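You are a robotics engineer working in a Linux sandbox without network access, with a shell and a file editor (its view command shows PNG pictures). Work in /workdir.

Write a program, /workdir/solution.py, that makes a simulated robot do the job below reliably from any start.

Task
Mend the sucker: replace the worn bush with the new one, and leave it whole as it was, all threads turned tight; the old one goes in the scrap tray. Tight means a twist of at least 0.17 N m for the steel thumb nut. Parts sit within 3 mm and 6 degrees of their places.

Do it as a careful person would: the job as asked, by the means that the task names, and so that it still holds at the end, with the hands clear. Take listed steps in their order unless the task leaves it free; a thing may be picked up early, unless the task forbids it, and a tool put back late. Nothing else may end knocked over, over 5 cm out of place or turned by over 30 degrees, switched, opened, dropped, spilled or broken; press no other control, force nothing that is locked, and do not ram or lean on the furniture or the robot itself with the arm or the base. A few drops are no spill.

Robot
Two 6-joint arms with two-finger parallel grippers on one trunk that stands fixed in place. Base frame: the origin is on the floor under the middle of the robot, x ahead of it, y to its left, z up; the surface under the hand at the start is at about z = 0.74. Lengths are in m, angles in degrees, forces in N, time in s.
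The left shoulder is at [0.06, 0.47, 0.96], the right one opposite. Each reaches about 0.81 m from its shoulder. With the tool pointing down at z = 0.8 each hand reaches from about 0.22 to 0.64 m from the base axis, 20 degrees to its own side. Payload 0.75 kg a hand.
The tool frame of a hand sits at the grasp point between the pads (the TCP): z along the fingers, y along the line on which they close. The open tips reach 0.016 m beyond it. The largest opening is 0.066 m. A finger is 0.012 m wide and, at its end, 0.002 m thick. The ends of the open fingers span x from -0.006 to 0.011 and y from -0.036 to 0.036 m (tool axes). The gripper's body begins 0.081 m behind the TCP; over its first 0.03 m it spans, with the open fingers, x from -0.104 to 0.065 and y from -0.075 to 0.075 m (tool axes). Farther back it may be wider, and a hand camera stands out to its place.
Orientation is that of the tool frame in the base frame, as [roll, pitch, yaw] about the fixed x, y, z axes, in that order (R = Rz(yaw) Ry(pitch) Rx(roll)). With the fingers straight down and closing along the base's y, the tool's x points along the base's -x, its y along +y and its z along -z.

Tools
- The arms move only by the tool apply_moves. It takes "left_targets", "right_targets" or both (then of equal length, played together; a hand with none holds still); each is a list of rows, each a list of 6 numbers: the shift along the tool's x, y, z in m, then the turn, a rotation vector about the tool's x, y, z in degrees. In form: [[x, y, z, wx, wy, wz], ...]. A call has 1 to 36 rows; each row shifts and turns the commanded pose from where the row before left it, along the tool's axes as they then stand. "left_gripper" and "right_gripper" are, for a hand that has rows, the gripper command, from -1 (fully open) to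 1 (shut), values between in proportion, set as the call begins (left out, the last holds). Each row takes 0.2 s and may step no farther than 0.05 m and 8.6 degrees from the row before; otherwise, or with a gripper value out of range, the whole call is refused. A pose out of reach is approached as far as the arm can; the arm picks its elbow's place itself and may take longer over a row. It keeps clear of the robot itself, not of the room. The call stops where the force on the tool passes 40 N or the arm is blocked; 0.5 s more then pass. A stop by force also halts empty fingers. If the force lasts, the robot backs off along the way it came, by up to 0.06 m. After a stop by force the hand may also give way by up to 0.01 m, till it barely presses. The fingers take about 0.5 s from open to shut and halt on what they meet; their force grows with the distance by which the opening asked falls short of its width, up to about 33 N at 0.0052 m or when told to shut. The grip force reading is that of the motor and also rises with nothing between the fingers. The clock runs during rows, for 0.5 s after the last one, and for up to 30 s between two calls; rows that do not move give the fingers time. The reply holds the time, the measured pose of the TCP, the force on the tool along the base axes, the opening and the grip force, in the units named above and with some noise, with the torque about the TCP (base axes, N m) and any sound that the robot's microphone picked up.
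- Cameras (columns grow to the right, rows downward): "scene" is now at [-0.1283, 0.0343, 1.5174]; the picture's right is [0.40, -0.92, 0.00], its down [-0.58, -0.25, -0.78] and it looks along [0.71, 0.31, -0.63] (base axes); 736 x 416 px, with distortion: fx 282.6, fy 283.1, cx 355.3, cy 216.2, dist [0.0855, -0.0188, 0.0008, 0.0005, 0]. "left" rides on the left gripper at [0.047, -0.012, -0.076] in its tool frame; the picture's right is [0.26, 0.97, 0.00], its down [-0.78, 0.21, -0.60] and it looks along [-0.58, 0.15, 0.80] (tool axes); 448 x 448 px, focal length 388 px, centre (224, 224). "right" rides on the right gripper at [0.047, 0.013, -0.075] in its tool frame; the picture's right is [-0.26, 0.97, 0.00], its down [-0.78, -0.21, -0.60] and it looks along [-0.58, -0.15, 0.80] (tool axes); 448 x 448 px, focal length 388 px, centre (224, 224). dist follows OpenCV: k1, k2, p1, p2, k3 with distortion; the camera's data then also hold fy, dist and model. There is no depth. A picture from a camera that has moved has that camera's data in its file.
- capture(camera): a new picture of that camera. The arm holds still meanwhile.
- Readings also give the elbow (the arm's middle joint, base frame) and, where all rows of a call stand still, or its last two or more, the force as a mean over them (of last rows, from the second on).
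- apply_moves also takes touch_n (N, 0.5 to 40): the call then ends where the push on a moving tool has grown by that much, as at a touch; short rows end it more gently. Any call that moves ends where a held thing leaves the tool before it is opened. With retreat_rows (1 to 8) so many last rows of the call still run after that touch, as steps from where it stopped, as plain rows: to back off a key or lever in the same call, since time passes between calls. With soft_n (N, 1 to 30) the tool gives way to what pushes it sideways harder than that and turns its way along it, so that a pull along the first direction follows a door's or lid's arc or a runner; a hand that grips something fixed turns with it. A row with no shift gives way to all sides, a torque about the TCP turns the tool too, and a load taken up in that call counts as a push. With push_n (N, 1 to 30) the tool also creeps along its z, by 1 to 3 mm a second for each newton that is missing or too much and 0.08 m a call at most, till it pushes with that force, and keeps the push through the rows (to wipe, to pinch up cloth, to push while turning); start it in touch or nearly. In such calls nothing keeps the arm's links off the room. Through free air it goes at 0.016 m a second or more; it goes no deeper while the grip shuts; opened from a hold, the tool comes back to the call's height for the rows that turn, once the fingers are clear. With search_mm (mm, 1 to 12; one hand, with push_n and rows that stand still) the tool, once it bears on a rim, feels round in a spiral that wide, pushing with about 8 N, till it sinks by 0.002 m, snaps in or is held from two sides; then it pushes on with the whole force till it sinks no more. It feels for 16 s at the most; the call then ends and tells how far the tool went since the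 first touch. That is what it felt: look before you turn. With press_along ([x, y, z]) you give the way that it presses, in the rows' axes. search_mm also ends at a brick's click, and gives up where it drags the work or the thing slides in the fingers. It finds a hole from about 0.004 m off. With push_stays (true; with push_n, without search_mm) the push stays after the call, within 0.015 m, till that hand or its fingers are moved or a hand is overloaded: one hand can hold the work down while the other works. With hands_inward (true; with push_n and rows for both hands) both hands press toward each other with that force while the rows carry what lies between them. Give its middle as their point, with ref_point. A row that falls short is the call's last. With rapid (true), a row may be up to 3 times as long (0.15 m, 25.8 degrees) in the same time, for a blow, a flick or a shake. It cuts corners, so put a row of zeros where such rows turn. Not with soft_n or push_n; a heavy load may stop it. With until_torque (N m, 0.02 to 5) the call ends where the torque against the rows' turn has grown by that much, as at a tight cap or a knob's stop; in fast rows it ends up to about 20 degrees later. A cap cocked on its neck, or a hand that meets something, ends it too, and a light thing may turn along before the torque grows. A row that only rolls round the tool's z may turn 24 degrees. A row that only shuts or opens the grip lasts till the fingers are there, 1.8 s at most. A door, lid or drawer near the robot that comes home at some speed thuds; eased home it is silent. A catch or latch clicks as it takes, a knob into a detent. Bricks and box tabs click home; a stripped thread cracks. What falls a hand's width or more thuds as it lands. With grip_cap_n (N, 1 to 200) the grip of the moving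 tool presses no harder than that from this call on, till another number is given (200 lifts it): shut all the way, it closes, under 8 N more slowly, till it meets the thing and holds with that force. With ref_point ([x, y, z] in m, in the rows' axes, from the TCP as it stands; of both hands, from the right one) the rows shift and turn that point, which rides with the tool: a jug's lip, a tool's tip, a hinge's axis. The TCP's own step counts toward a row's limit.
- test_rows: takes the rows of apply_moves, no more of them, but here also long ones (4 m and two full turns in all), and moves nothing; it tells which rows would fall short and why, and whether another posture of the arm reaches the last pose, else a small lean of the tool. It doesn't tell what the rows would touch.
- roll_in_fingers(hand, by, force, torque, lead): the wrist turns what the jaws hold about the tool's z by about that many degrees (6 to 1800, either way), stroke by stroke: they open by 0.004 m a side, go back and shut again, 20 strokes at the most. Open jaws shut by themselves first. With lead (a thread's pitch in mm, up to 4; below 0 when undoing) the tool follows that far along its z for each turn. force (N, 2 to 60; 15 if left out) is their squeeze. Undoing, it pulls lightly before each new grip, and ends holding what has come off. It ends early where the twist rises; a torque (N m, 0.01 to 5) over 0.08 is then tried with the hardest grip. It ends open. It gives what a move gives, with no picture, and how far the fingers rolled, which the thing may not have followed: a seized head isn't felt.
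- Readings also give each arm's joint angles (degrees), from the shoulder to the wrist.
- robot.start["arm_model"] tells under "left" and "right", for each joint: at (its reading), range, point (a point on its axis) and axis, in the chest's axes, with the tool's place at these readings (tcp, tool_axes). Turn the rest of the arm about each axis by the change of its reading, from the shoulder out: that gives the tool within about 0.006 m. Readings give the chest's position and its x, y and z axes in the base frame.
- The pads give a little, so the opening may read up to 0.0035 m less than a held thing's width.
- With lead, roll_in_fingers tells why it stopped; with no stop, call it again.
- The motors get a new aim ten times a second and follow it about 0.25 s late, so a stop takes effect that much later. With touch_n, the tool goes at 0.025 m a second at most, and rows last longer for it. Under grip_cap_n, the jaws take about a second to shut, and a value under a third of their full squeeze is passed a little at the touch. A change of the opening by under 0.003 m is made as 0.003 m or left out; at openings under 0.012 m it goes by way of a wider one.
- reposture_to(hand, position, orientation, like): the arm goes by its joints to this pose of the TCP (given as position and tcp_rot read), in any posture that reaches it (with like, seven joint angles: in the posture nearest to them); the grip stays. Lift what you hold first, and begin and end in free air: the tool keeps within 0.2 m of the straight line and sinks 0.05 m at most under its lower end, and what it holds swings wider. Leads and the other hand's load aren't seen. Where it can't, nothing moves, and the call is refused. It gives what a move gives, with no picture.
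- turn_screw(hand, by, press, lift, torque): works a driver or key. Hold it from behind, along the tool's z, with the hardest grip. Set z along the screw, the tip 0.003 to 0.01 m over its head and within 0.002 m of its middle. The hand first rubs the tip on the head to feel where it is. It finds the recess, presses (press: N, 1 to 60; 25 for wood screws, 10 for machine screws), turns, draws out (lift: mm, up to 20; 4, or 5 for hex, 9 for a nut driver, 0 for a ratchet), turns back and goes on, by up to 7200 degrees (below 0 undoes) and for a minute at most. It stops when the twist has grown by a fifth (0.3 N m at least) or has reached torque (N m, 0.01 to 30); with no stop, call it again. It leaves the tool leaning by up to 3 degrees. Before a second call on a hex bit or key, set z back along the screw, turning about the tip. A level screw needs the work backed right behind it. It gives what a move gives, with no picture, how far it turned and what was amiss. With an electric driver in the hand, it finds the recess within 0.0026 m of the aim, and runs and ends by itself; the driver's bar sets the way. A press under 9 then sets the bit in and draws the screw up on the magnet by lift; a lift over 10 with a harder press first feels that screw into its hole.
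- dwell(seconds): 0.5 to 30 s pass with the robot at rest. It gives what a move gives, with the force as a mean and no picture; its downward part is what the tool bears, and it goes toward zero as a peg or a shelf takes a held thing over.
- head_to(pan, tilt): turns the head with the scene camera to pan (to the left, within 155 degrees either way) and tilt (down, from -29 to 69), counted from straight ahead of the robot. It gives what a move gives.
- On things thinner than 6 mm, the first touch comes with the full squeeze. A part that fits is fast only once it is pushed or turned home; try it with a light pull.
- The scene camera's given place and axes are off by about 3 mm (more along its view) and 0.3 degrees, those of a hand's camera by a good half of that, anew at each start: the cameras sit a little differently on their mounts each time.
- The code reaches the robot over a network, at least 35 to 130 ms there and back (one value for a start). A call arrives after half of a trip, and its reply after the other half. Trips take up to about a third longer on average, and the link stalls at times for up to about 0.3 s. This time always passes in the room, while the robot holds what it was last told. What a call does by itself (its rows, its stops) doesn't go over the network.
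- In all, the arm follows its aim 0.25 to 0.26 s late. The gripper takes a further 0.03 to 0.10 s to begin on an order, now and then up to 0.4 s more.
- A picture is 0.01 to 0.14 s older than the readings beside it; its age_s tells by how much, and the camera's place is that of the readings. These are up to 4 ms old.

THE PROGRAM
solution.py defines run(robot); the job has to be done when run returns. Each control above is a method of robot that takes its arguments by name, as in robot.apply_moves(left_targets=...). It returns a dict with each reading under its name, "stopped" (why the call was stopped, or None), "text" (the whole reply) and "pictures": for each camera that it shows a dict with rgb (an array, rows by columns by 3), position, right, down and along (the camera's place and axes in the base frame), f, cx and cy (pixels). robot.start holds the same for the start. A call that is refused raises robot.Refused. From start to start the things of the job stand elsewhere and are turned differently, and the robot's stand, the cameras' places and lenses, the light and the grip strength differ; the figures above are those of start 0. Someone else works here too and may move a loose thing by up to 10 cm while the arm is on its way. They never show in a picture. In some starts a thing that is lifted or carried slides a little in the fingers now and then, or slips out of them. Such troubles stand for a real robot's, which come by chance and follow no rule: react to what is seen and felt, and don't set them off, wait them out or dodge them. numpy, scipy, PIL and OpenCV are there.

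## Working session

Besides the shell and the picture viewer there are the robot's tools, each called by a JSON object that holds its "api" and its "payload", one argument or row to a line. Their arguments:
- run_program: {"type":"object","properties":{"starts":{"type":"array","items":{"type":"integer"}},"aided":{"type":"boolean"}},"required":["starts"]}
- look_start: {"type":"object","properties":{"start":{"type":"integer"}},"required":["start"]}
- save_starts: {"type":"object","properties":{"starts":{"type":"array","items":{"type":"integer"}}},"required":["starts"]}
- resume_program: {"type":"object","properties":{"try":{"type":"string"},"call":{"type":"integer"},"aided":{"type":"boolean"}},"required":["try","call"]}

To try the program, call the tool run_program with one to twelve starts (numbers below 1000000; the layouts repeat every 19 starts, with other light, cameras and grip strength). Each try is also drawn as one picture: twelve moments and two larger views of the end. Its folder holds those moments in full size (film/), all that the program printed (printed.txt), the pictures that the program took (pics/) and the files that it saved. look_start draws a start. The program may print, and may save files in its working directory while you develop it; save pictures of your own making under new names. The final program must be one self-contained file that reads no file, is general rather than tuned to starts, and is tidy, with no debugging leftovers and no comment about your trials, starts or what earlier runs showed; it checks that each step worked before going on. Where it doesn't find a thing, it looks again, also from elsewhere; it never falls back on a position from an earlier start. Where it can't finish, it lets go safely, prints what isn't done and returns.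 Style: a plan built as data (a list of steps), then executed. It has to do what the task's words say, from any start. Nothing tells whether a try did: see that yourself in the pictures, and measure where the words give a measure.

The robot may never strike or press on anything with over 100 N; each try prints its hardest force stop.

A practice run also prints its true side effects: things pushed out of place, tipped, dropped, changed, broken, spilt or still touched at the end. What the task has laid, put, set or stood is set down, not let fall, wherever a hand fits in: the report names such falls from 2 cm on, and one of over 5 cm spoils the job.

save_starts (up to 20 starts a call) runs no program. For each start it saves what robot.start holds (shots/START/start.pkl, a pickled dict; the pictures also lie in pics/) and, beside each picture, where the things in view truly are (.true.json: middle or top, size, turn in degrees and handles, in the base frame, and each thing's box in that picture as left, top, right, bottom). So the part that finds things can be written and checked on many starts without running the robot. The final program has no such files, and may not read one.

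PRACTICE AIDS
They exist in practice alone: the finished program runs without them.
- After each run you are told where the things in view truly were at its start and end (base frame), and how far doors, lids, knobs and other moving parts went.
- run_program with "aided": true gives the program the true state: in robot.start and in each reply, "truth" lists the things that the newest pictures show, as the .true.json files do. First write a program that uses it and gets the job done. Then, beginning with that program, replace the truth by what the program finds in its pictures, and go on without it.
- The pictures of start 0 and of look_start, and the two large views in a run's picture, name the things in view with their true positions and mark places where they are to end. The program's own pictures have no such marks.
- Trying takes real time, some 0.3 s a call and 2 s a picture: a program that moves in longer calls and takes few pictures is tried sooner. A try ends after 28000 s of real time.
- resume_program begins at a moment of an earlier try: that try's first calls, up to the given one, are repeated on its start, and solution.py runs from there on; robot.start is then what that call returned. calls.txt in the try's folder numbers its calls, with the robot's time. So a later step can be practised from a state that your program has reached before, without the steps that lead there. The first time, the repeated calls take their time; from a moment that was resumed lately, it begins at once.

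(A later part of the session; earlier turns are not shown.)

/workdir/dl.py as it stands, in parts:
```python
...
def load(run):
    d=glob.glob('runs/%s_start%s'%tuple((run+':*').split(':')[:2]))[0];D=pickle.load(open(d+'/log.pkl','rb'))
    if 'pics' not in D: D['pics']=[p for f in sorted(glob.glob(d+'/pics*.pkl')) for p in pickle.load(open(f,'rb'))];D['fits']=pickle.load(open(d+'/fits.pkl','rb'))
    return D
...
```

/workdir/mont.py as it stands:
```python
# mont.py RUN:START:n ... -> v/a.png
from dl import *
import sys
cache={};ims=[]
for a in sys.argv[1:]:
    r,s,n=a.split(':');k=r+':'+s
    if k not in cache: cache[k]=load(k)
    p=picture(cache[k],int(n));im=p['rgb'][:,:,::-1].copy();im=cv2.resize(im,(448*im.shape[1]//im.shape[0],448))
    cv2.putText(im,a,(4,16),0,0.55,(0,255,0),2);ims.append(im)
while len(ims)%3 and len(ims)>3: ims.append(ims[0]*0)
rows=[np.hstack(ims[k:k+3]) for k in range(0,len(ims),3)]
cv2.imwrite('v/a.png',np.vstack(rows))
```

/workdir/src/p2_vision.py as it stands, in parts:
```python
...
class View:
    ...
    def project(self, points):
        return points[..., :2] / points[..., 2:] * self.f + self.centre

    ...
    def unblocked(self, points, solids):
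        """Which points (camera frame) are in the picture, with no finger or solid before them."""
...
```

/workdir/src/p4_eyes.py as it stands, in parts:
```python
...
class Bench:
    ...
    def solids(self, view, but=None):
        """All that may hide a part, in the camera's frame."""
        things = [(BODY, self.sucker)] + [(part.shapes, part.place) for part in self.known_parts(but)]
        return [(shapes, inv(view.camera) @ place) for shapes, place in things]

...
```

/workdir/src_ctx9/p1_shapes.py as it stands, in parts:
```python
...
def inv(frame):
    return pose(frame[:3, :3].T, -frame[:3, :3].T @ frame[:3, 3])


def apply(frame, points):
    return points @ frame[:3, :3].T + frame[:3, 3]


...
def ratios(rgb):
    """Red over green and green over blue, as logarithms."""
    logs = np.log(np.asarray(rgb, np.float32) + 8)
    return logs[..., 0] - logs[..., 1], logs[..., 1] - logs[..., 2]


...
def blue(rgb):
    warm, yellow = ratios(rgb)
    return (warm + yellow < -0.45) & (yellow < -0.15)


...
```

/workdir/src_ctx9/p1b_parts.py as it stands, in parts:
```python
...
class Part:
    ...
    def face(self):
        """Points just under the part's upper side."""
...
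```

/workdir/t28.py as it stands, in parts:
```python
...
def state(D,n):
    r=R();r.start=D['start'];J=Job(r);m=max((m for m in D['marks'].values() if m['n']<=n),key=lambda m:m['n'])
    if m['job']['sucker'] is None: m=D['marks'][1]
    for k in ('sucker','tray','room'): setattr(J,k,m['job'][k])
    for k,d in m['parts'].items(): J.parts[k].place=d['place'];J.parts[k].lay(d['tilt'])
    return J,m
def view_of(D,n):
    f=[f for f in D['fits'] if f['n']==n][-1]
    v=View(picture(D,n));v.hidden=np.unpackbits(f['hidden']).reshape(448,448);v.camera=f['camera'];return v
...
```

```bash
cd /workdir && python3 mont.py 055:138:335 055:138:337 055:138:340 055:138:344; cat t28.py | head -80; cat src/dev.py
```

```text
# offline scans on logged pictures: t28.py RUN:START name from to
import sys,pickle,glob,time,re
from dl import load,picture
exec(''.join(open(f'src/{n}.py').read() for n in 'p1_shapes p1b_parts p2_vision p2b_scene p3_arm p4_eyes p5_hands p6_job'.split()))
class R: pass
def state(D,n):
    r=R();r.start=D['start'];J=Job(r);m=max((m for m in D['marks'].values() if m['n']<=n),key=lambda m:m['n'])
    if m['job']['sucker'] is None: m=D['marks'][1]
    for k in ('sucker','tray','room'): setattr(J,k,m['job'][k])
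    for k,d in m['parts'].items(): J.parts[k].place=d['place'];J.parts[k].lay(d['tilt'])
    return J,m
def view_of(D,n):
    f=[f for f in D['fits'] if f['n']==n][-1]
    v=View(picture(D,n));v.hidden=np.unpackbits(f['hidden']).reshape(448,448);v.camera=f['camera'];return v
def test(run,names,every=1):
    D=load(run);r,s=run.split(':');seen=set();res=[]
    truth={n:x.get('truth') for n,_,_,x in D['log']}
    for l in open(f'runs/{r}_start{s}/trace.txt'):
        m=re.match(r' *(\d+) +< scan (.*?) (True|False)',l)
        if not m or m[1] in seen or not re.search(names,m[2]): continue
        seen.add(m[1]);n=int(m[1]);J,mk=state(D,n);p=J.parts[m[2]];v=view_of(D,n)
        T=[t for t in truth[n] or [] if 'centre' in t and p.name.split()[-1] in t['name'] and ('bush' not in p.name or p.name==t['name']) and t['centre'][2]>.7]
        W=J.sucker@inv(D['true_sucker'])
        T=[(apply(W,1000*np.array(t['centre'])),t['tilt']) for t in T]
        T=[t for t in T if v.unblocked(apply(inv(v.camera),t[0][None]),J.solids(v,p))[0]]
        if not T and len(seen)%every: continue
        p.place=J.sucker;t=time.time();ok=J.scan(p,v);t=time.time()-t
        if ok:
            c=apply(p.place,p.middle);good=[x for x in T if level_distance(x[0],c)<10]
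            res.append(f"{n}:{p.name[:3]}:"+(('ok' if abs(abs(p.tilt)-good[0][1])<15 or p.form is RING and abs(abs(p.tilt)%180-good[0][1]%180)<15 else f'TILT{p.tilt}/{good[0][1]}') if good else f'FALSE{np.round(apply(inv(J.sucker),c)[:2]).astype(int).tolist()}'))
        else: res.append(f"{n}:MISS" if T else '-')
    print(run,f'{t:.1f}s' if res else '',*res,flush=True)
if __name__=='__main__':
    for run in sys.argv[3:]: test(run,sys.argv[1],int(sys.argv[2]))

import pickle as _pickle, time as _time, copy as _copy, glob as _glob, traceback as _tb
np.set_printoptions(suppress=True, linewidth=200, precision=2)
DEV = dict(n=0, truth=None, log=[], fits=[], pics=[], marks={}, base=None, depth=0, job=None)
_trace = open('trace.txt', 'w')
def say(*a):
    print(f'{DEV["n"]:4d} ' + '  ' * DEV['depth'] + ' '.join(str(x) for x in a), file=_trace, flush=True)
def _r(x, k=1): return np.round(x, k)
def _rel(frame, point=np.zeros(3)):
    J = DEV['job']
    return apply(inv(J.sucker) @ frame, point) if J is not None and J.sucker is not None else apply(frame, point)
def _tilt(frame): return np.degrees(np.arccos(np.clip(frame[2, 2], -1, 1)))
def _true(name):
    J = DEV['job']; out = []
    for t in DEV['truth'] or []:
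        if 'centre' in t and name.split()[-1] in t['name'] and ('bush' not in name or name == t['name']):
            out.append((t['centre'], t))
    return out
def _truth_text(part):
    J = DEV['job']; c = _true(part.name)
    if not c or part.place is None: return ''
    t = min(c, key=lambda p: np.linalg.norm(1000 * np.array(p[0]) - part.place[:3, 3]))[1]
    S = DEV.get('true_sucker', J.sucker)
    return f"| true {_r(apply(inv(S), 1000 * np.array(t['centre']))[:2], 0)} foot {round(t['foot_top_z'][0] * 1000 - 740)} tilt {t['tilt']}" + (f" yaw {t['yaw']:.0f}" if 'nut' in part.name else '')
class _Robot:
    def __init__(s, r, start): s._r = r; s.start = start; s.Refused = r.Refused
    def __getattr__(s, name):
        f = getattr(s._r, name)
        def call(**kw):
            DEV['n'] += 1
            r = f(**kw)
            if r.get('truth') and r.get('pictures'): DEV['truth'] = r['truth']
            if r.get('heard') or 'push_n' in kw: say('!', name, 'HEARD', r.get('heard'), r.get('stopped'), r.get('the left tool went since the first touch'), r.get('left_mean force'), 'clock', r['clock'])
            DEV['log'].append((DEV['n'], name, kw, {k: v for k, v in r.items() if k != 'pictures'}))
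            for cam, p in r.get('pictures', {}).items():
                DEV['pics'].append((DEV['n'], cam, {**p, 'rgb': cv2.imencode('.png', p['rgb'])[1]}))
            return r
        return call
_send = Arm.send
def _logged_send(a, commands, opening=None, **o):
    try: return _send(a, commands, opening, **o)
    finally:
        J = DEV['job']; r = a.reply; s = a.side
        t = a.tool; pt = J.hold[:3, 3] if J.held and J.arm is a else PADS
        say(f". {'foot' if pt is not PADS else 'pads'} {_r(_rel(t, pt))} hd {wrap(yaw_of(t) + 180):.0f} lag {_r(np.degrees(a.angles - a.aims() - a.sag))} eff {a.effort():.1f} w {a.width:.1f} g {r[s + '_grip_force']:.0f} F {_r(r[s + '_ft_force'], 0)} Tz {r[s + '_torque'][2]} tw {a.twisting():.2f}",
            '!' + r['stopped'][:70] if r['stopped'] else '', '!HEARD ' + str(r['heard']) if r.get('heard') else '', '!REACH' if 'out of reach' in r['text'] else '')
def _dropping_send(a, commands, opening=None, **o):
    J = DEV['job']
    if globals().get('DROP') and a.holding and len(commands) > 8 and not J.held.mounted:
        rng = DEV.setdefault('rng', np.random.default_rng(int(1e4 * a.read[0, 3]) + globals().get('SEED', 0)))
        done = DEV.setdefault('dropped', [])
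        if rng.random() < DROP and (J.held.name, len(DEV['marks'])) not in done:
            done.append((J.held.name, len(DEV['marks']))); k = rng.integers(1, len(commands) - 1)
            _logged_send(a, commands[:k], opening, **o); a.holding = False
            say('!! DROP', J.held.name); _logged_send(a, commands[k:k + 1], J.held.opening)
            raise Slip('drop')
    return _logged_send(a, commands, opening, **o)
Arm.send = _dropping_send
_fit = View.fit
def _name(s):
    if isinstance(s[0], Laid): return (_name0(s[0].shape), s[0].frame)
    return _name0(s)
def _name0(s):
    for k, v in globals().items():
        if v is s: return k
    return '?'
def _packed(v):
    if not hasattr(v, 'packed'): v.packed = np.packbits(v.hidden)
    return v.packed
def _logged_fit(self, group, prior, spread, about, others=(), reach=0, swing=False):
    found = _fit(self, group, prior, spread, about, others, reach, swing)
    DEV['fits'].append(dict(n=DEV['pics'][-1][0] if DEV['pics'] else 0, group=[(_name(s), p) for s, p in group], others=[(_name(s), p) for s, p in others],
        prior=prior, spread=spread, about=about, reach=reach, swing=swing, frame=found.frame, score=found.score, count=found.count, hidden=_packed(self), camera=self.camera))
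    return found
View.fit = _logged_fit
def _short(v):
    if isinstance(v, Part): return v.name
    if isinstance(v, np.ndarray) and v.shape == (4, 4): return f'@{_r(_rel(v))}'
    if isinstance(v, (float, np.floating)): return f'{v:.2f}'
    if isinstance(v, tuple): return '(' + ','.join(_short(x) for x in v) + ')'
    if isinstance(v, (View, range, Scene)): return ''
    if isinstance(v, Arm): return v.side
    if isinstance(v, list): return '[..]'
    return str(v)
def _wrap(cls, name, before=True, after=None):
    f = getattr(cls, name)
    def g(s, *a, **k):
        if before: say(f'> {name}', *[_short(x) for x in a], *[f'{x}={_short(y)}' for x, y in k.items()])
        DEV['depth'] += before; n0 = len(DEV['fits']); t0 = s.arm.tool if isinstance(s, Bench) else None
        h0 = s.hold if isinstance(s, Bench) else None
        try: r = f(s, *a, **k)
        except Trouble as e:
            DEV['depth'] -= before; say(f'< {name} RAISED {type(e).__name__} {e}'); raise
        DEV['depth'] -= before
        if after: say(f'< {name}', after(s, a, r, DEV['fits'][n0:], t0, h0))
        return r
    setattr(cls, name, g)
def _best(fits):
    f = max(fits, key=lambda f: f['score'] * np.sqrt(f['count'])); return f"{f['score']:.2f}/{f['count']}"
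def _sight(s, a, r, fits, t0, h0):
    g = gap(s.arm.tool, t0)
    return f"{_best(fits[:1])} {'' if r.anchored else 'LOOSE'} corr {_r(g[:3])} {_r(np.degrees(g[3:]))}"
def _held(s, a, r, fits, t0, h0):
    p = s.held; d = inv(h0) @ s.hold; c = UP * p.grip
    return f"{p.name} {_best(fits)} {'MISSED' if h0 is s.hold else ''} moved {_r(apply(d, c) - c)} {_r(np.degrees(logm(d[:3, :3])))} foot {_r(_rel(p.place))} tilt {_tilt(p.place):.1f} {_truth_text(p)}"
def _located(s, a, r, fits, t0, h0):
    p = a[0]
    return f"{p.name} {r} {'REST %d' % p.tilt if p.tilt else ''} {_best(fits) if fits else ''} " + (f"foot {_r(_rel(p.place))} mid {_r(_rel(p.place, p.middle)[:2])} tilt {_tilt(p.place):.1f} {_truth_text(p)}" if p.place is not None else '')
_ret = lambda s, a, r, *_: _short(r)
_wrap(Bench, 'sight', False, _sight); _wrap(Bench, 'see_held', False, _held); _wrap(Bench, 'locate', False, _located); _wrap(Bench, 'scan', False, _located)
for _n in ('creep', 'press'): _wrap(Arm, _n, True, _ret)
_wrap(Arm, 'settle')
_wrap(Arm, 'find_mount', False, lambda s, a, r, fits, *_: f'{r} {_best(fits)}')
for _n in ('stance', 'free_spot'): _wrap(Hands, _n, False, _ret)
for _n in ('wrench', 'takes_thread'): _wrap(Hands, _n, True, _ret)
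_wrap(Hands, 'stroke', False, lambda s, a, r, *_: f'{a[1]:.0f} {a[2]:.0f} rose {r:.1f} rise {s.rise_of(a[0]):.1f}')
for _c, _skip in ((Bench, ('search', 'calibrate', 'look_at')), (Job, ('recover', 'retrieve', 'give_up', 'change_hands', 'stand_up')), (Hands, ('reach_for', 'let_go', 'draw_off', 'set_down', 'thread_on', 'push_home', 'carry_to_pin', 'press_on', 'park'))):
    for _n in _skip:
        if hasattr(_c, _n): _wrap(_c, _n)
def _plain(v):
    if isinstance(v, Part): return ('#part', v.name)
    if isinstance(v, Arm): return ('#arm', v.side)
    return _copy.deepcopy(v)
def mark(job, name):
    DEV['marks'][name] = dict(n=DEV['n'], truth=DEV['truth'], true_sucker=DEV.get('true_sucker'),
        job={k: _plain(v) for k, v in vars(job).items() if k not in ('robot', 'arms', 'parts')},
        arms={s: {k: _plain(v) for k, v in vars(a).items() if k not in ('robot', 'chain')} for s, a in job.arms.items()},
        parts={n: {k: _plain(v) for k, v in vars(p).items() if k in ('place', 'mounted', 'firm', 'lost', 'doubtful', 'tilt', 'last_known')} for n, p in job.parts.items()})
    say(f'== {name} @call {DEV["n"]} clock {job.arm.reply["clock"]}')
def restore(job):
    m = DEV['base']
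    def live(v):
        if isinstance(v, tuple) and len(v) == 2 and isinstance(v[0], str):
            if v[0] == '#part': return job.parts[v[1]]
            if v[0] == '#arm': return job.arms[v[1]]
        return v
    for k, v in m['job'].items(): setattr(job, k, live(v))
    for s, d in m['arms'].items():
        for k, v in d.items(): setattr(job.arms[s], k, live(v))
        job.arms[s].holding = bool(job.arms[s].holding)
    for n, d in m['parts'].items():
        for k, v in d.items(): setattr(job.parts[n], k, live(v))
        job.parts[n].lay(job.parts[n].tilt)
    DEV['truth'] = m['truth']
    if 'fitter' not in m['job']: job.fitter = job.arms['left']
    for a in job.arms.values(): a.relax(); DEV['n'] -= 0
    if m['true_sucker'] is not None: DEV['true_sucker'] = m['true_sucker']
_init = Job.__init__
def _job_init(job, robot):
    _init(job, robot); DEV['job'] = job
    if DEV['base']: restore(job)
    else:
        for t in robot.start.get('truth') or []:
            if t['name'] == 'blue cover plate' and 'centre' in t: DEV['true_sucker'] = yawed(t['yaw'], [1000 * t['centre'][0], 1000 * t['centre'][1], TABLE])
Job.__init__ = _job_init
def _marked(k, f):
    def g(job, *a):
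        if k not in DEV['marks']:
            mark(job, k)
        say('#####', f.__name__, *a); DEV['depth'] = 0
        try: return f(job, *a)
        except Trouble as e:
            say('STEP RAISED', e); print(f'[{DEV["n"]}]', end=' '); raise
    g.__name__ = f.__name__; g.__doc__ = f.__doc__
    return g
_run = run
def run(robot):
    t = _time.time()
    start = robot.start
    PLAN[:] = [(_marked(k, step[0]), *step[1:]) for k, step in enumerate(PLAN)][:globals().get('UPTO', 99)]
    if 'arm_model' not in start or start.get('clock', 0) > 0.5:
        old = _pickle.load(open(f'/workdir/runs/{RESUME[0]}/log.pkl', 'rb'))
        start = old['start']; DEV['base'] = old['marks'][RESUME[1]]; DEV['n'] = DEV['base']['n']
        PLAN[:] = PLAN[RESUME[2] if len(RESUME) > 2 else RESUME[1]:]
    try:
        _run(_Robot(robot, start))
        mark(DEV['job'], 'end')
    except Exception:
        say(_tb.format_exc()); print(_tb.format_exc()[-350:])
    finally:
        print('\ncalls', DEV['n'], 'pictures', len(DEV['pics']), 'real', round(_time.time() - t), 'clock', DEV['job'].arm.reply['clock'])
        DEV['start'] = start; DEV['job'] = None
        pics, fits = DEV.pop('pics'), DEV.pop('fits')
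        _pickle.dump(DEV, open('log.pkl', 'wb'))
        for k in range(0, len(pics), 60): _pickle.dump(pics[k:k + 60], open(f'pics{k:03d}.pkl', 'wb'))
        _pickle.dump(fits, open('fits.pkl', 'wb'))
```

View /workdir/v/a.png

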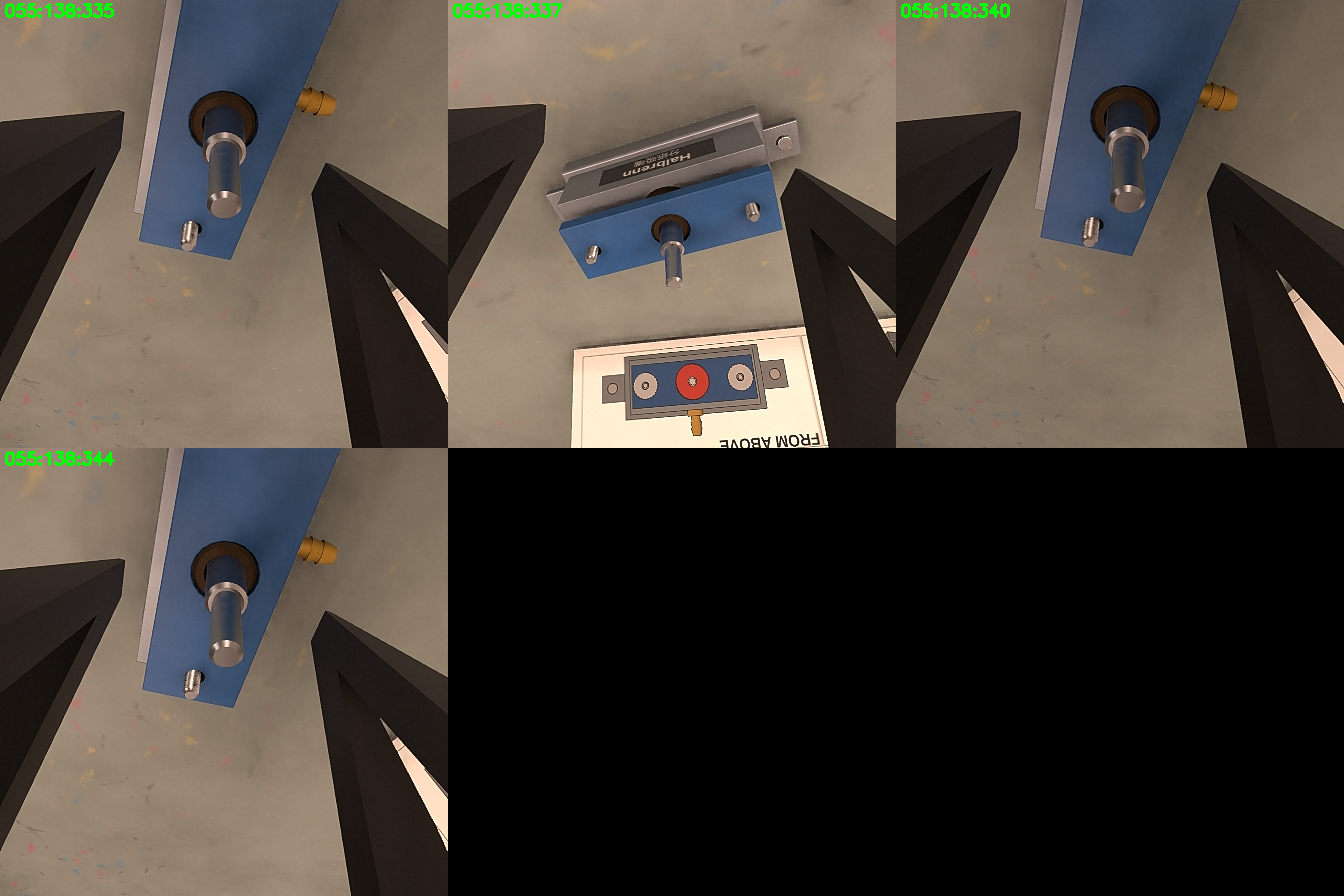

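```bash
cd /workdir && cat > t36.py <<'E'
from t28 import *
np.set_printoptions(suppress=True,precision=2,linewidth=200)
D=load('055:138')
for n in (335,337,340):
    J,m=state(D,n);v=view_of(D,n);p=J.parts['plate']
    pts=apply(inv(v.camera)@p.place,p.face());pts=pts[v.unblocked(pts,J.solids(v,p))]
    x,y=np.round(v.project(pts)).astype(int).T
    c=v.smooth[y,x];w,ye=ratios(c);print(n,c.mean(0),w+ye,ye,blue(c).mean())
    print('median',np.median(v.smooth[v.hidden==0],0),ratios(np.median(v.smooth[v.hidden==0],0)),'fingers',np.median(v.smooth[v.hidden==1],0),ratios(np.median(v.smooth[v.hidden==1],0)))
E
python3 t36.py; cat t34.py; ls runs | head -80
```

```text
335 [ 66.71  79.5  102.81] [-0.49 -0.49 -0.44 -0.55 -0.35 -0.56 -0.34 -0.51 -0.35 -0.53 -0.35 -0.54 -0.37  0.31 -0.4  -0.56 -0.4  -0.56] [-0.28 -0.27 -0.26 -0.29 -0.22 -0.28 -0.22 -0.27 -0.23 -0.28 -0.23 -0.29 -0.23  0.13 -0.25 -0.29 -0.25 -0.29] 0.5
median [136.18 119.76 105.78] (np.float32(0.120893955), np.float32(0.11585951)) fingers [36.99 29.21 24.45] (np.float32(0.18973398), np.float32(0.13704967))
337 [ 65.42  89.53 123.23] [-0.6  -0.58 -0.6  -0.48 -0.65 -0.51 -0.58 -0.56 -0.55 -0.58 -0.58 -0.56 -0.56 -0.64 -0.54 -0.64 -0.56 -0.67 -0.53 -0.66] [-0.3  -0.29 -0.3  -0.27 -0.32 -0.28 -0.29 -0.28 -0.29 -0.3  -0.3  -0.29 -0.29 -0.31 -0.28 -0.3  -0.29 -0.32 -0.29 -0.32] 1.0
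median [153.27 135.11 117.15] (np.float32(0.11947155), np.float32(0.13409519)) fingers [39.74 32.06 27.25] (np.float32(0.17527795), np.float32(0.1278739))
340 [56.61 70.17 93.28] [-0.5  -0.45 -0.55 -0.35 -0.58 -0.35 -0.52 -0.34 -0.53 -0.36 -0.54 -0.36 -0.4  -0.57 -0.39 -0.56] [-0.27 -0.26 -0.28 -0.23 -0.29 -0.24 -0.27 -0.22 -0.28 -0.23 -0.29 -0.23 -0.25 -0.29 -0.24 -0.29] 0.5
median [123.36 108.28  95.15] (np.float32(0.12193775), np.float32(0.119837284)) fingers [32.39 25.3  21.02] (np.float32(0.19301653), np.float32(0.13756657))
from dl import *
import sys
for d in sorted(glob.glob('runs/05[01]_*')):
    run=d[5:8]+':'+d.split('start')[1];D=load(run);out={}
    for n,c,p in D['pics'][::2]:
        g=cv2.imdecode(p['rgb'],1).mean(2);out.setdefault(c,[]).append(np.percentile(g,80))
    print(run,*[f"{c[0]} {np.percentile(v,[0,50,100]).round().astype(int).tolist()}" for c,v in sorted(out.items())],end=' || ')
D=load('051:50');im=cv2.GaussianBlur(picture(D,488)['rgb'].astype(float),(0,0),2)
print();print(im[90,224],im[130,185],im[135,224],im[200,224],im[300,60],im[40,224],picture(D,488)['rgb'][200:230,200:230].std((0,1)))
047_start1
047_start12
047_start13
047_start14
047_start16
047_start18
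047_start2
047_start4
047_start5
047_start6
047_start8
047_start9
049_start19
049_start20
049_start22
049_start24
049_start26
049_start28
049_start29
049_start32
049_start34
049_start35
049_start36
049_start37
050_start38
050_start39
050_start40
050_start41
050_start42
050_start43
050_start44
050_start45
050_start46
050_start47
050_start48
050_start49
051_start42
051_start46
051_start50
051_start51
051_start52
051_start53
051_start54
051_start55
051_start56
051_start57
051_start58
051_start59
055_start102
055_start104
055_start108
055_start109
055_start124
055_start135
055_start136
055_start138
055_start147
055_start153
055_start156
055_start50
```

```bash
cd /workdir && cat dl.py && cat > t37.py <<'E'
from t28 import *
np.set_printoptions(suppress=True,precision=2,linewidth=200)
out={}
for d in sorted(glob.glob('runs/0*')):
    run=d[5:8]+':'+d.split('start')[1];D=load(run)
    side={n:c for n,c,p in D['pics']}
    ns=sorted({f['n'] for f in D['fits'] if side.get(f['n'])=='left' and np.unpackbits(f['hidden']).any()})
    F=[];B=[]
    for n in ns[::6]:
        v=view_of(D,n);h=cv2.erode(v.hidden,np.ones((15,15),np.uint8))>0
        c=v.smooth[h];g=c.mean(1);c=c[g<np.percentile(g,70)].mean(0);l=np.log(c);F.append([l[0]-l[1],l[1]-l[2],c.mean()])
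        c=np.median(v.smooth[v.hidden==0],0);l=np.log(c);B.append([l[0]-l[1],l[1]-l[2],c.mean()])
    F=np.array(F);B=np.array(B)
    print(run,'fingers',np.median(F,0),F.std(0),'bench',np.median(B,0),flush=True)
E
time python3 t37.py
```

```text
import pickle,sys,glob
exec(open('src/p1_shapes.py').read());exec(open('src/p1b_parts.py').read());exec(open('src/p2_vision.py').read());exec(open('src/p2b_scene.py').read());exec(open('src/p3_arm.py').read())
np.set_printoptions(suppress=True,linewidth=200,precision=2)
def load(run):
    d=glob.glob('runs/%s_start%s'%tuple((run+':*').split(':')[:2]))[0];D=pickle.load(open(d+'/log.pkl','rb'))
    if 'pics' not in D: D['pics']=[p for f in sorted(glob.glob(d+'/pics*.pkl')) for p in pickle.load(open(f,'rb'))];D['fits']=pickle.load(open(d+'/fits.pkl','rb'))
    return D
def extra(reply): return ' | '.join(l for l in reply['text'].split('\n') if not l.startswith(('left_','right_','chest','head','clock','left joints','right joints')))
def rd(r,s='left'): return pose(Rotation.from_euler('xyz',r[s+'_tcp_rot'],degrees=True).as_matrix(),1000*np.array(r[s+'_position']))
def dump(run,a,b):
    D=load(run);c=rd(D['start']);ch=Chain(D['start'],'left')
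    for n,name,kw,r in D['log']:
        c0=c
        for row in kw.get('left_targets',[]): c=c@pose(expm(np.radians(row[3:])),1000*np.array(row[:3]))
        if a<=n<=b and 'left_position' in r:
            q=ch.inverse(rd(r),np.radians(r['left_joint angles'])[JOINTS])
            print(n,name[:5],len(kw.get('left_targets',[])),'dcmd',np.round(c[:3,3]-c0[:3,3],1),'read',rd(r)[:3,3],'lag',np.round(np.degrees(q-ch.inverse(c,q)),1),'F',r['left_ft_force'],r['left_gripper_width'],extra(r)[:150])
def picture(D,n):
    p=[p for k,c,p in D['pics'] if k==n][0]
    return {**p,'rgb':cv2.imdecode(p['rgb'],1)}
047:1 fingers [-0.01  0.02 27.53] [0.01 0.02 2.21] bench [ -0.04   0.04 124.93]
047:12 fingers [-0.    0.04 28.65] [0.02 0.01 2.39] bench [ -0.04   0.06 131.01]
047:13 fingers [ 0.01  0.05 27.05] [0.01 0.02 2.3 ] bench [ -0.01   0.05 125.25]
047:14 fingers [ 0.02 -0.04 28.51] [0.01 0.02 2.75] bench [ -0.02  -0.02 131.75]
047:16 fingers [-0.15 -0.02 23.01] [0.02 0.01 2.32] bench [ -0.13   0.02 103.41]
047:18 fingers [-0.07  0.01 25.65] [0.01 0.02 2.96] bench [ -0.09   0.02 119.48]
047:2 fingers [-0.03  0.   26.69] [0.02 0.02 2.75] bench [ -0.07   0.01 122.59]
047:4 fingers [ 0.02  0.03 21.89] [0.02 0.02 2.21] bench [ -0.01   0.05 112.95]
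047:5 fingers [ 0.01  0.04 26.19] [0.02 0.02 1.65] bench [ -0.03   0.06 122.44]
047:6 fingers [ 0.    0.09 20.94] [0.02 0.01 2.13] bench [-0.02  0.09 99.12]
047:8 fingers [ 0.03  0.06 28.55] [0.01 0.01 2.21] bench [ -0.01   0.06 129.69]
047:9 fingers [ 0.04  0.09 21.34] [0.01 0.02 1.43] bench [ -0.01   0.09 100.54]
049:19 fingers [-0.07  0.   24.38] [0.01 0.02 2.28] bench [ -0.08   0.03 111.73]
049:20 fingers [-0.03  0.02 28.57] [0.02 0.01 2.38] bench [ -0.05   0.05 128.38]
049:22 fingers [-0.02  0.03 28.32] [0.01 0.01 2.29] bench [ -0.06   0.05 117.57]
049:24 fingers [-0.01 -0.   25.96] [0.04 0.01 3.66] bench [ -0.05   0.02 114.49]
049:26 fingers [ 0.02  0.01 22.58] [0.02 0.02 2.34] bench [ -0.03   0.02 117.86]
049:28 fingers [-0.06 -0.03 29.07] [0.02 0.02 2.48] bench [ -0.09  -0.02 132.66]
049:29 fingers [ 0.02  0.07 29.52] [0.06 0.02 3.77] bench [ -0.02   0.07 125.29]
049:32 fingers [-0.05 -0.02 27.25] [0.02 0.01 2.53] bench [ -0.06   0.   135.55]
049:34 fingers [ 0.03  0.01 25.78] [0.01 0.02 2.3 ] bench [ -0.02   0.04 113.26]
049:35 fingers [ 0.05  0.08 27.85] [0.02 0.01 2.53] bench [ -0.     0.09 137.55]
049:36 fingers [-0.04  0.   31.88] [0.02 0.01 4.66] bench [ -0.05   0.01 132.69]
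049:37 fingers [-0.02  0.04 21.22] [0.02 0.02 2.09] bench [ -0.06   0.06 122.35]
050:38 fingers [ 0.01 -0.05 23.01] [0.02 0.01 1.72] bench [ -0.04  -0.01 116.72]
050:39 fingers [-0.03  0.02 24.37] [0.02 0.01 2.58] bench [ -0.06   0.04 113.71]
050:40 fingers [ 0.1   0.08 21.33] [0.02 0.01 2.31] bench [  0.03   0.09 107.63]
050:41 fingers [ 0.02  0.08 23.77] [0.02 0.01 1.44] bench [ -0.02   0.06 104.07]
050:42 fingers [ 0.    0.07 23.55] [0.02 0.01 2.26] bench [ -0.04   0.07 117.79]
050:43 fingers [-0.07 -0.01 23.19] [0.02 0.01 1.44] bench [ -0.08   0.01 105.16]
050:44 fingers [-0.02  0.02 23.88] [0.02 0.01 1.77] bench [ -0.06   0.02 109.84]
050:45 fingers [-0.01  0.06 30.82] [0.05 0.02 3.51] bench [ -0.04   0.05 146.63]
050:46 fingers [ 0.01  0.06 31.5 ] [0.02 0.01 2.63] bench [ -0.03   0.06 134.23]
050:47 fingers [-0.   -0.01 28.41] [0.01 0.01 2.86] bench [ -0.04   0.02 108.42]
050:48 fingers [ 0.05  0.2  24.  ] [0.02 0.01 1.91] bench [  0.01   0.16 115.13]
050:49 fingers [ 0.04  0.05 29.08] [0.02 0.01 2.71] bench [  0.     0.05 126.54]
051:42 fingers [-0.    0.07 24.02] [0.01 0.01 1.75] bench [ -0.04   0.07 108.96]
051:46 fingers [-0.    0.05 30.65] [0.02 0.01 2.16] bench [ -0.04   0.06 132.79]
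051:50 fingers [-0.05  0.05 19.4 ] [0.01 0.01 2.23] bench [-0.06  0.06 93.01]
051:51 fingers [-0.03  0.03 22.9 ] [0.02 0.01 1.5 ] bench [ -0.05   0.03 111.28]
051:52 fingers [-0.06  0.01 24.76] [0.02 0.02 1.92] bench [ -0.09   0.03 108.07]
051:53 fingers [ 0.04  0.09 25.12] [0.05 0.01 2.76] bench [  0.     0.09 111.56]
051:54 fingers [ 0.03 -0.01 27.65] [0.01 0.01 2.13] bench [ -0.01   0.01 122.8 ]
051:55 fingers [ 0.06  0.07 24.17] [0.03 0.01 2.52] bench [  0.02   0.07 112.73]
051:56 fingers [ 0.07  0.1  26.65] [0.02 0.01 2.1 ] bench [  0.02   0.11 111.88]
051:57 fingers [-0.13  0.01 26.33] [0.01 0.01 2.34] bench [ -0.13   0.04 115.35]
051:58 fingers [ 0.02 -0.02 20.93] [0.02 0.02 1.37] bench [ -0.03  -0.01 106.75]
051:59 fingers [ 0.01  0.02 27.53] [0.02 0.01 2.72] bench [ -0.03   0.04 129.48]
055:102 fingers [ 0.1   0.05 30.58] [0.05 0.02 4.07] bench [  0.04   0.05 142.16]
055:104 fingers [-0.02  0.03 33.81] [0.02 0.01 2.64] bench [ -0.05   0.04 140.16]
055:108 fingers [-0.01  0.08 21.64] [0.03 0.02 2.81] bench [-0.05  0.07 95.68]
055:109 fingers [-0.16 -0.05 28.26] [0.01 0.01 2.14] bench [ -0.16  -0.01 124.95]
055:124 fingers [-0.02 -0.04 26.34] [0.02 0.01 1.7 ] bench [ -0.04  -0.   124.15]
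055:135 fingers [-0.02  0.02 27.17] [0.02 0.02 2.51] bench [ -0.05   0.04 121.24]
055:136 fingers [-0.01  0.04 35.86] [0.02 0.01 2.23] bench [ -0.04   0.06 144.6 ]
055:138 fingers [ 0.22  0.18 25.94] [0.01 0.01 1.98] bench [  0.13   0.15 124.12]
055:147 fingers [-0.01  0.03 31.17] [0.01 0.01 3.01] bench [ -0.06   0.04 137.7 ]
055:153 fingers [-0.07 -0.01 21.9 ] [0.02 0.01 1.84] bench [ -0.09  -0.   102.57]
055:156 fingers [ 0.02  0.07 29.99] [0.01 0.01 2.55] bench [ -0.02   0.08 138.43]
055:50 fingers [-0.05  0.05 20.24] [0.01 0.01 2.38] bench [-0.06  0.06 93.7 ]
real	0m33.635s
user	0m31.321s
sys	0m1.727s
```

```bash
cd /workdir && cat > t38.py <<'E'
from t28 import *
np.set_printoptions(suppress=True,precision=2,linewidth=200)
def cast(rgb):
    pixels=cv2.resize(rgb,None,fx=0.25,fy=0.25,interpolation=cv2.INTER_AREA).reshape(-1,3).astype(np.float32)+1
    logs=np.log(pixels);logs-=logs.mean(1,keepdims=True)
    grey=(np.abs(logs).max(1)<0.3)&(pixels.max(1)<250)
    return np.median(logs[grey],0),grey.mean()
for d in sorted(glob.glob('shots/*'),key=lambda s:int(s[6:])):
    S=pickle.load(open(d+'/start.pkl','rb'))
    print(d,*[f"{k} {-np.diff(cast(p['rgb'])[0])} {cast(p['rgb'])[1]:.2f}" for k,p in sorted(S['pictures'].items())])
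E
python3 t38.py; cat t35.py
```

```text
shots/0 left [-0.09  0.02] 0.97 right [-0.07  0.04] 0.95 scene [-0.04  0.02] 0.98
shots/1 left [-0.04  0.05] 0.98 right [-0.01  0.08] 0.94 scene [0.05 0.06] 0.93
shots/2 left [-0.05  0.01] 0.99 right [-0.05  0.03] 0.94 scene [-0.04 -0.02] 0.99
shots/3 left [-0.    0.06] 0.83 right [0.06 0.09] 0.87 scene [0.1  0.07] 0.94
shots/4 left [-0.01  0.06] 0.96 right [-0.02  0.06] 0.97 scene [0.02 0.03] 0.94
shots/5 left [-0.03  0.06] 0.96 right [0.   0.08] 0.92 scene [0.02 0.04] 0.95
shots/6 left [-0.02  0.11] 0.96 right [0.01 0.12] 0.97 scene [0.03 0.06] 0.94
shots/7 left [0.07 0.07] 0.86 right [-0.06 -0.02] 0.99 scene [ 0.02 -0.02] 0.98
shots/8 left [-0.01  0.07] 0.92 right [-0.02  0.06] 0.92 scene [-0.    0.02] 0.97
shots/9 left [-0.    0.09] 0.97 right [-0.01  0.07] 0.93 scene [0.04 0.03] 0.95
shots/10 left [-0.04  0.07] 0.96 right [-0.04  0.06] 0.94 scene [-0.    0.01] 0.97
shots/11 left [-0.02  0.08] 0.96 right [-0.09  0.06] 0.99 scene [0.01 0.04] 0.95
shots/12 left [-0.04  0.06] 0.97 right [-0.06  0.04] 0.94 scene [0.05 0.07] 0.89
shots/13 left [-0.02  0.06] 0.99 right [-0.02  0.08] 0.92 scene [0.02 0.02] 0.95
shots/14 left [-0.01 -0.02] 0.99 right [-0.01  0.03] 0.92 scene [ 0.02 -0.01] 0.97
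shots/15 left [-0.01  0.07] 0.93 right [-0.01  0.1 ] 0.97 scene [0.05 0.05] 0.93
shots/16 left [-0.14  0.03] 0.98 right [0.05 0.14] 0.95 scene [0.   0.04] 0.93
shots/17 left [-0.03  0.09] 0.96 right [0.02 0.12] 0.94 scene [-0.01  0.06] 0.95
shots/18 left [-0.09  0.03] 0.98 right [-0.07  0.06] 0.94 scene [-0.03 -0.  ] 0.96
shots/100 left [-0.05  0.06] 0.96 right [-0.08  0.01] 0.96 scene [-0.01 -0.  ] 0.98
shots/101 left [0.04 0.09] 0.95 right [0.05 0.12] 0.92 scene [0.09 0.07] 0.94
shots/102 left [0.04 0.05] 0.87 right [-0.03  0.04] 0.99 scene [0.03 0.01] 0.96
shots/103 left [0.02 0.1 ] 0.96 right [-0.02  0.08] 0.97 scene [0.05 0.07] 0.95
shots/104 left [-0.05  0.04] 0.88 right [-0.05  0.04] 0.96 scene [0.   0.02] 0.97
shots/105 left [-0.02  0.06] 0.96 right [0.   0.08] 0.99 scene [0.01 0.02] 0.95
shots/106 left [0.07 0.12] 0.95 right [-0.07  0.04] 0.99 scene [-0.04  0.02] 0.98
shots/107 left [-0.08  0.05] 0.98 right [-0.05  0.08] 0.97 scene [0.   0.04] 0.95
shots/108 left [-0.06  0.08] 0.98 right [-0.06  0.05] 0.91 scene [0.02 0.03] 0.93
shots/109 left [-0.15 -0.01] 0.98 right [-0.09  0.04] 0.95 scene [0.02 0.04] 0.95
shots/110 left [-0.02  0.06] 0.97 right [-0.03  0.08] 0.98 scene [-0.01  0.02] 0.99
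shots/111 left [-0.03  0.04] 0.97 right [0.   0.06] 0.95 scene [0.05 0.04] 0.93
shots/112 left [-0.05  0.04] 0.99 right [-0.    0.06] 0.94 scene [ 0.01 -0.02] 0.99
shots/113 left [-0.03  0.11] 0.96 right [-0.02  0.11] 0.97 scene [-0.02  0.06] 0.92
shots/114 left [0.01 0.07] 0.97 right [-0.01  0.06] 0.91 scene [0.01 0.01] 0.99
shots/115 left [-0.03  0.07] 0.97 right [-0.02  0.07] 0.96 scene [0.05 0.06] 0.92
shots/116 left [-0.08  0.01] 0.99 right [-0.03  0.07] 0.88 scene [-0.03  0.02] 0.99
shots/117 left [-0.05  0.05] 0.97 right [-0.04  0.06] 0.91 scene [-0.06 -0.02] 0.99
shots/118 left [-0.04  0.05] 0.97 right [-0.04  0.03] 0.97 scene [0.03 0.06] 0.93
shots/119 left [0.01 0.07] 0.97 right [0.05 0.08] 0.89 scene [0.04 0.02] 0.94
shots/120 left [-0.03  0.05] 0.98 right [-0.02  0.09] 0.98 scene [0.04 0.04] 0.94
shots/121 left [0.04 0.1 ] 0.96 right [-0.    0.09] 0.98 scene [0.03 0.05] 0.93
shots/122 left [-0.03  0.11] 0.97 right [-0.01  0.11] 0.97 scene [0.01 0.07] 0.93
shots/123 left [-0.02  0.03] 0.98 right [0.02 0.08] 0.93 scene [0.04 0.03] 0.96
shots/124 left [-0.03  0.  ] 0.97 right [-0.02  0.04] 0.93 scene [0.04 0.04] 0.95
shots/125 left [-0.01  0.04] 0.97 right [-0.    0.06] 0.97 scene [0.02 0.03] 0.94
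shots/126 left [-0.01  0.06] 0.96 right [0.   0.06] 0.97 scene [0.06 0.05] 0.93
shots/127 left [-0.04  0.06] 0.98 right [-0.02  0.08] 0.89 scene [-0.    0.04] 0.94
shots/128 left [-0.01  0.05] 0.99 right [-0.05  0.08] 0.89 scene [0.03 0.06] 0.93
shots/129 left [-0.04  0.07] 0.96 right [0.   0.09] 0.94 scene [0.1  0.08] 0.93
shots/130 left [-0.04  0.04] 0.97 right [-0.08 -0.  ] 0.96 scene [-0.    0.02] 0.99
shots/131 left [0.01 0.06] 0.94 right [-0.02  0.05] 0.95 scene [0.02 0.02] 0.96
shots/132 left [-0.05 -0.  ] 0.98 right [-0.02  0.03] 0.94 scene [ 0.02 -0.02] 0.98
shots/133 left [-0.04  0.04] 0.92 right [-0.04  0.09] 0.91 scene [-0.05  0.01] 0.97
shots/134 left [-0.02  0.08] 0.97 right [-0.03  0.07] 0.91 scene [0.01 0.02] 0.95
shots/135 left [-0.03  0.03] 0.99 right [-0.04  0.03] 0.94 scene [0.01 0.02] 0.97
shots/136 left [-0.05  0.06] 0.84 right [-0.01  0.1 ] 0.96 scene [0.11 0.1 ] 0.93
shots/137 left [-0.05  0.03] 0.99 right [-0.05  0.04] 0.97 scene [0.01 0.  ] 0.97
shots/138 left [0.13 0.16] 0.86 right [-0.03  0.05] 0.96 scene [-0.    0.03] 0.96
shots/139 left [-0.01  0.06] 0.97 right [0.01 0.08] 0.97 scene [-0.02 -0.01] 0.95
shots/140 left [-0.01  0.03] 0.98 right [-0.04  0.03] 0.90 scene [0.02 0.02] 0.97
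shots/141 left [-0.05  0.01] 0.99 right [-0.01  0.02] 0.88 scene [-0.04 -0.06] 0.95
shots/142 left [-0.13 -0.04] 0.97 right [-0.06  0.01] 0.96 scene [-0.   -0.03] 0.99
shots/143 left [-0.08 -0.01] 0.97 right [-0.04  0.03] 0.99 scene [-0.03 -0.02] 0.98
shots/144 left [-0.03  0.06] 0.97 right [-0.    0.07] 0.86 scene [0.01 0.01] 0.95
shots/145 left [-0.04  0.05] 0.96 right [-0.   0.1] 0.98 scene [0.03 0.01] 0.90
shots/146 left [-0.01  0.07] 0.98 right [-0.03  0.07] 0.90 scene [-0.11 -0.03] 0.99
shots/147 left [-0.04  0.04] 0.94 right [-0.07  0.04] 0.94 scene [0.04 0.05] 0.94
shots/148 left [-0.01  0.08] 0.96 right [-0.07  0.02] 0.96 scene [0.03 0.03] 0.95
shots/149 left [-0.03 -0.02] 0.98 right [-0.08  0.01] 0.92 scene [ 0.01 -0.01] 0.98
shots/150 left [-0.03  0.08] 0.96 right [-0.04  0.08] 0.96 scene [0.02 0.06] 0.92
shots/151 left [0.02 0.06] 0.97 right [-0.02  0.08] 0.99 scene [0.03 0.02] 0.94
shots/152 left [-0.05  0.05] 0.98 right [-0.06  0.06] 0.93 scene [0.   0.09] 0.93
shots/153 left [-0.1  0. ] 0.99 right [-0.16 -0.04] 0.98 scene [-0.04 -0.01] 0.98
shots/154 left [0.02 0.11] 0.99 right [-0.02  0.1 ] 0.91 scene [-0.    0.06] 0.98
shots/155 left [-0.09 -0.05] 0.98 right [-0.08 -0.05] 0.95 scene [-0.04 -0.07] 0.99
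shots/156 left [-0.02  0.08] 0.96 right [0.01 0.13] 0.90 scene [0.02 0.05] 0.91
shots/157 left [0.01 0.08] 0.95 right [-0.01  0.09] 0.95 scene [0.04 0.05] 0.93
shots/158 left [-0.03  0.06] 0.95 right [-0.01  0.07] 0.98 scene [-0.03 -0.04] 0.99
shots/159 left [-0.03  0.04] 0.97 right [-0.02  0.03] 0.94 scene [0.08 0.03] 0.94
from t23 import *
import os
for k in map(int,sys.argv[1:]):
    s=pickle.load(open(f'shots/{k}/start.pkl','rb'));P=s['pictures'];T=json.load(open(f'shots/{k}/pics/000_scene.true.json'))
    T=T if isinstance(T,list) else T.get('things',T)
    sc=Scene(P['scene']);su=sc.suckers();tr=sc.trays()
    def tp(n): 
        c=[t for t in T if n in t['name'] and 'centre' in t];return (1000*np.array(c[0]['centre'][:2]),c[0]['yaw']) if c else None
    def err(f,n):
        t=tp(n)
        if not f: return 'NONE' if t else 'hid'
        return 'noT' if t is None else f"{np.linalg.norm(f[0][:2,3]-t[0]):.0f}"
    b=[p for p in sc.places(brass,250,2200) if su and 40<np.linalg.norm(gap(p,su[0])[:2])<330]
    def cast(c):
        m=np.median(P[c]['rgb'][:150].reshape(-1,3),0)+1;return f"{np.percentile(P[c]['rgb'],80):.0f}({np.log(m[0]/m[2]):+.1f})"
    print(k,*[cast(c) for c in('scene','left','right')],'S',err(su,'plate'),f"{wrap(yaw_of(su[0])-tp('plate')[1]):.0f}" if su and tp('plate') else '','T',err(tr,'tray'),'B',err(b,'new bush'),end=' | ' if k%2==0 else '\n')
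```

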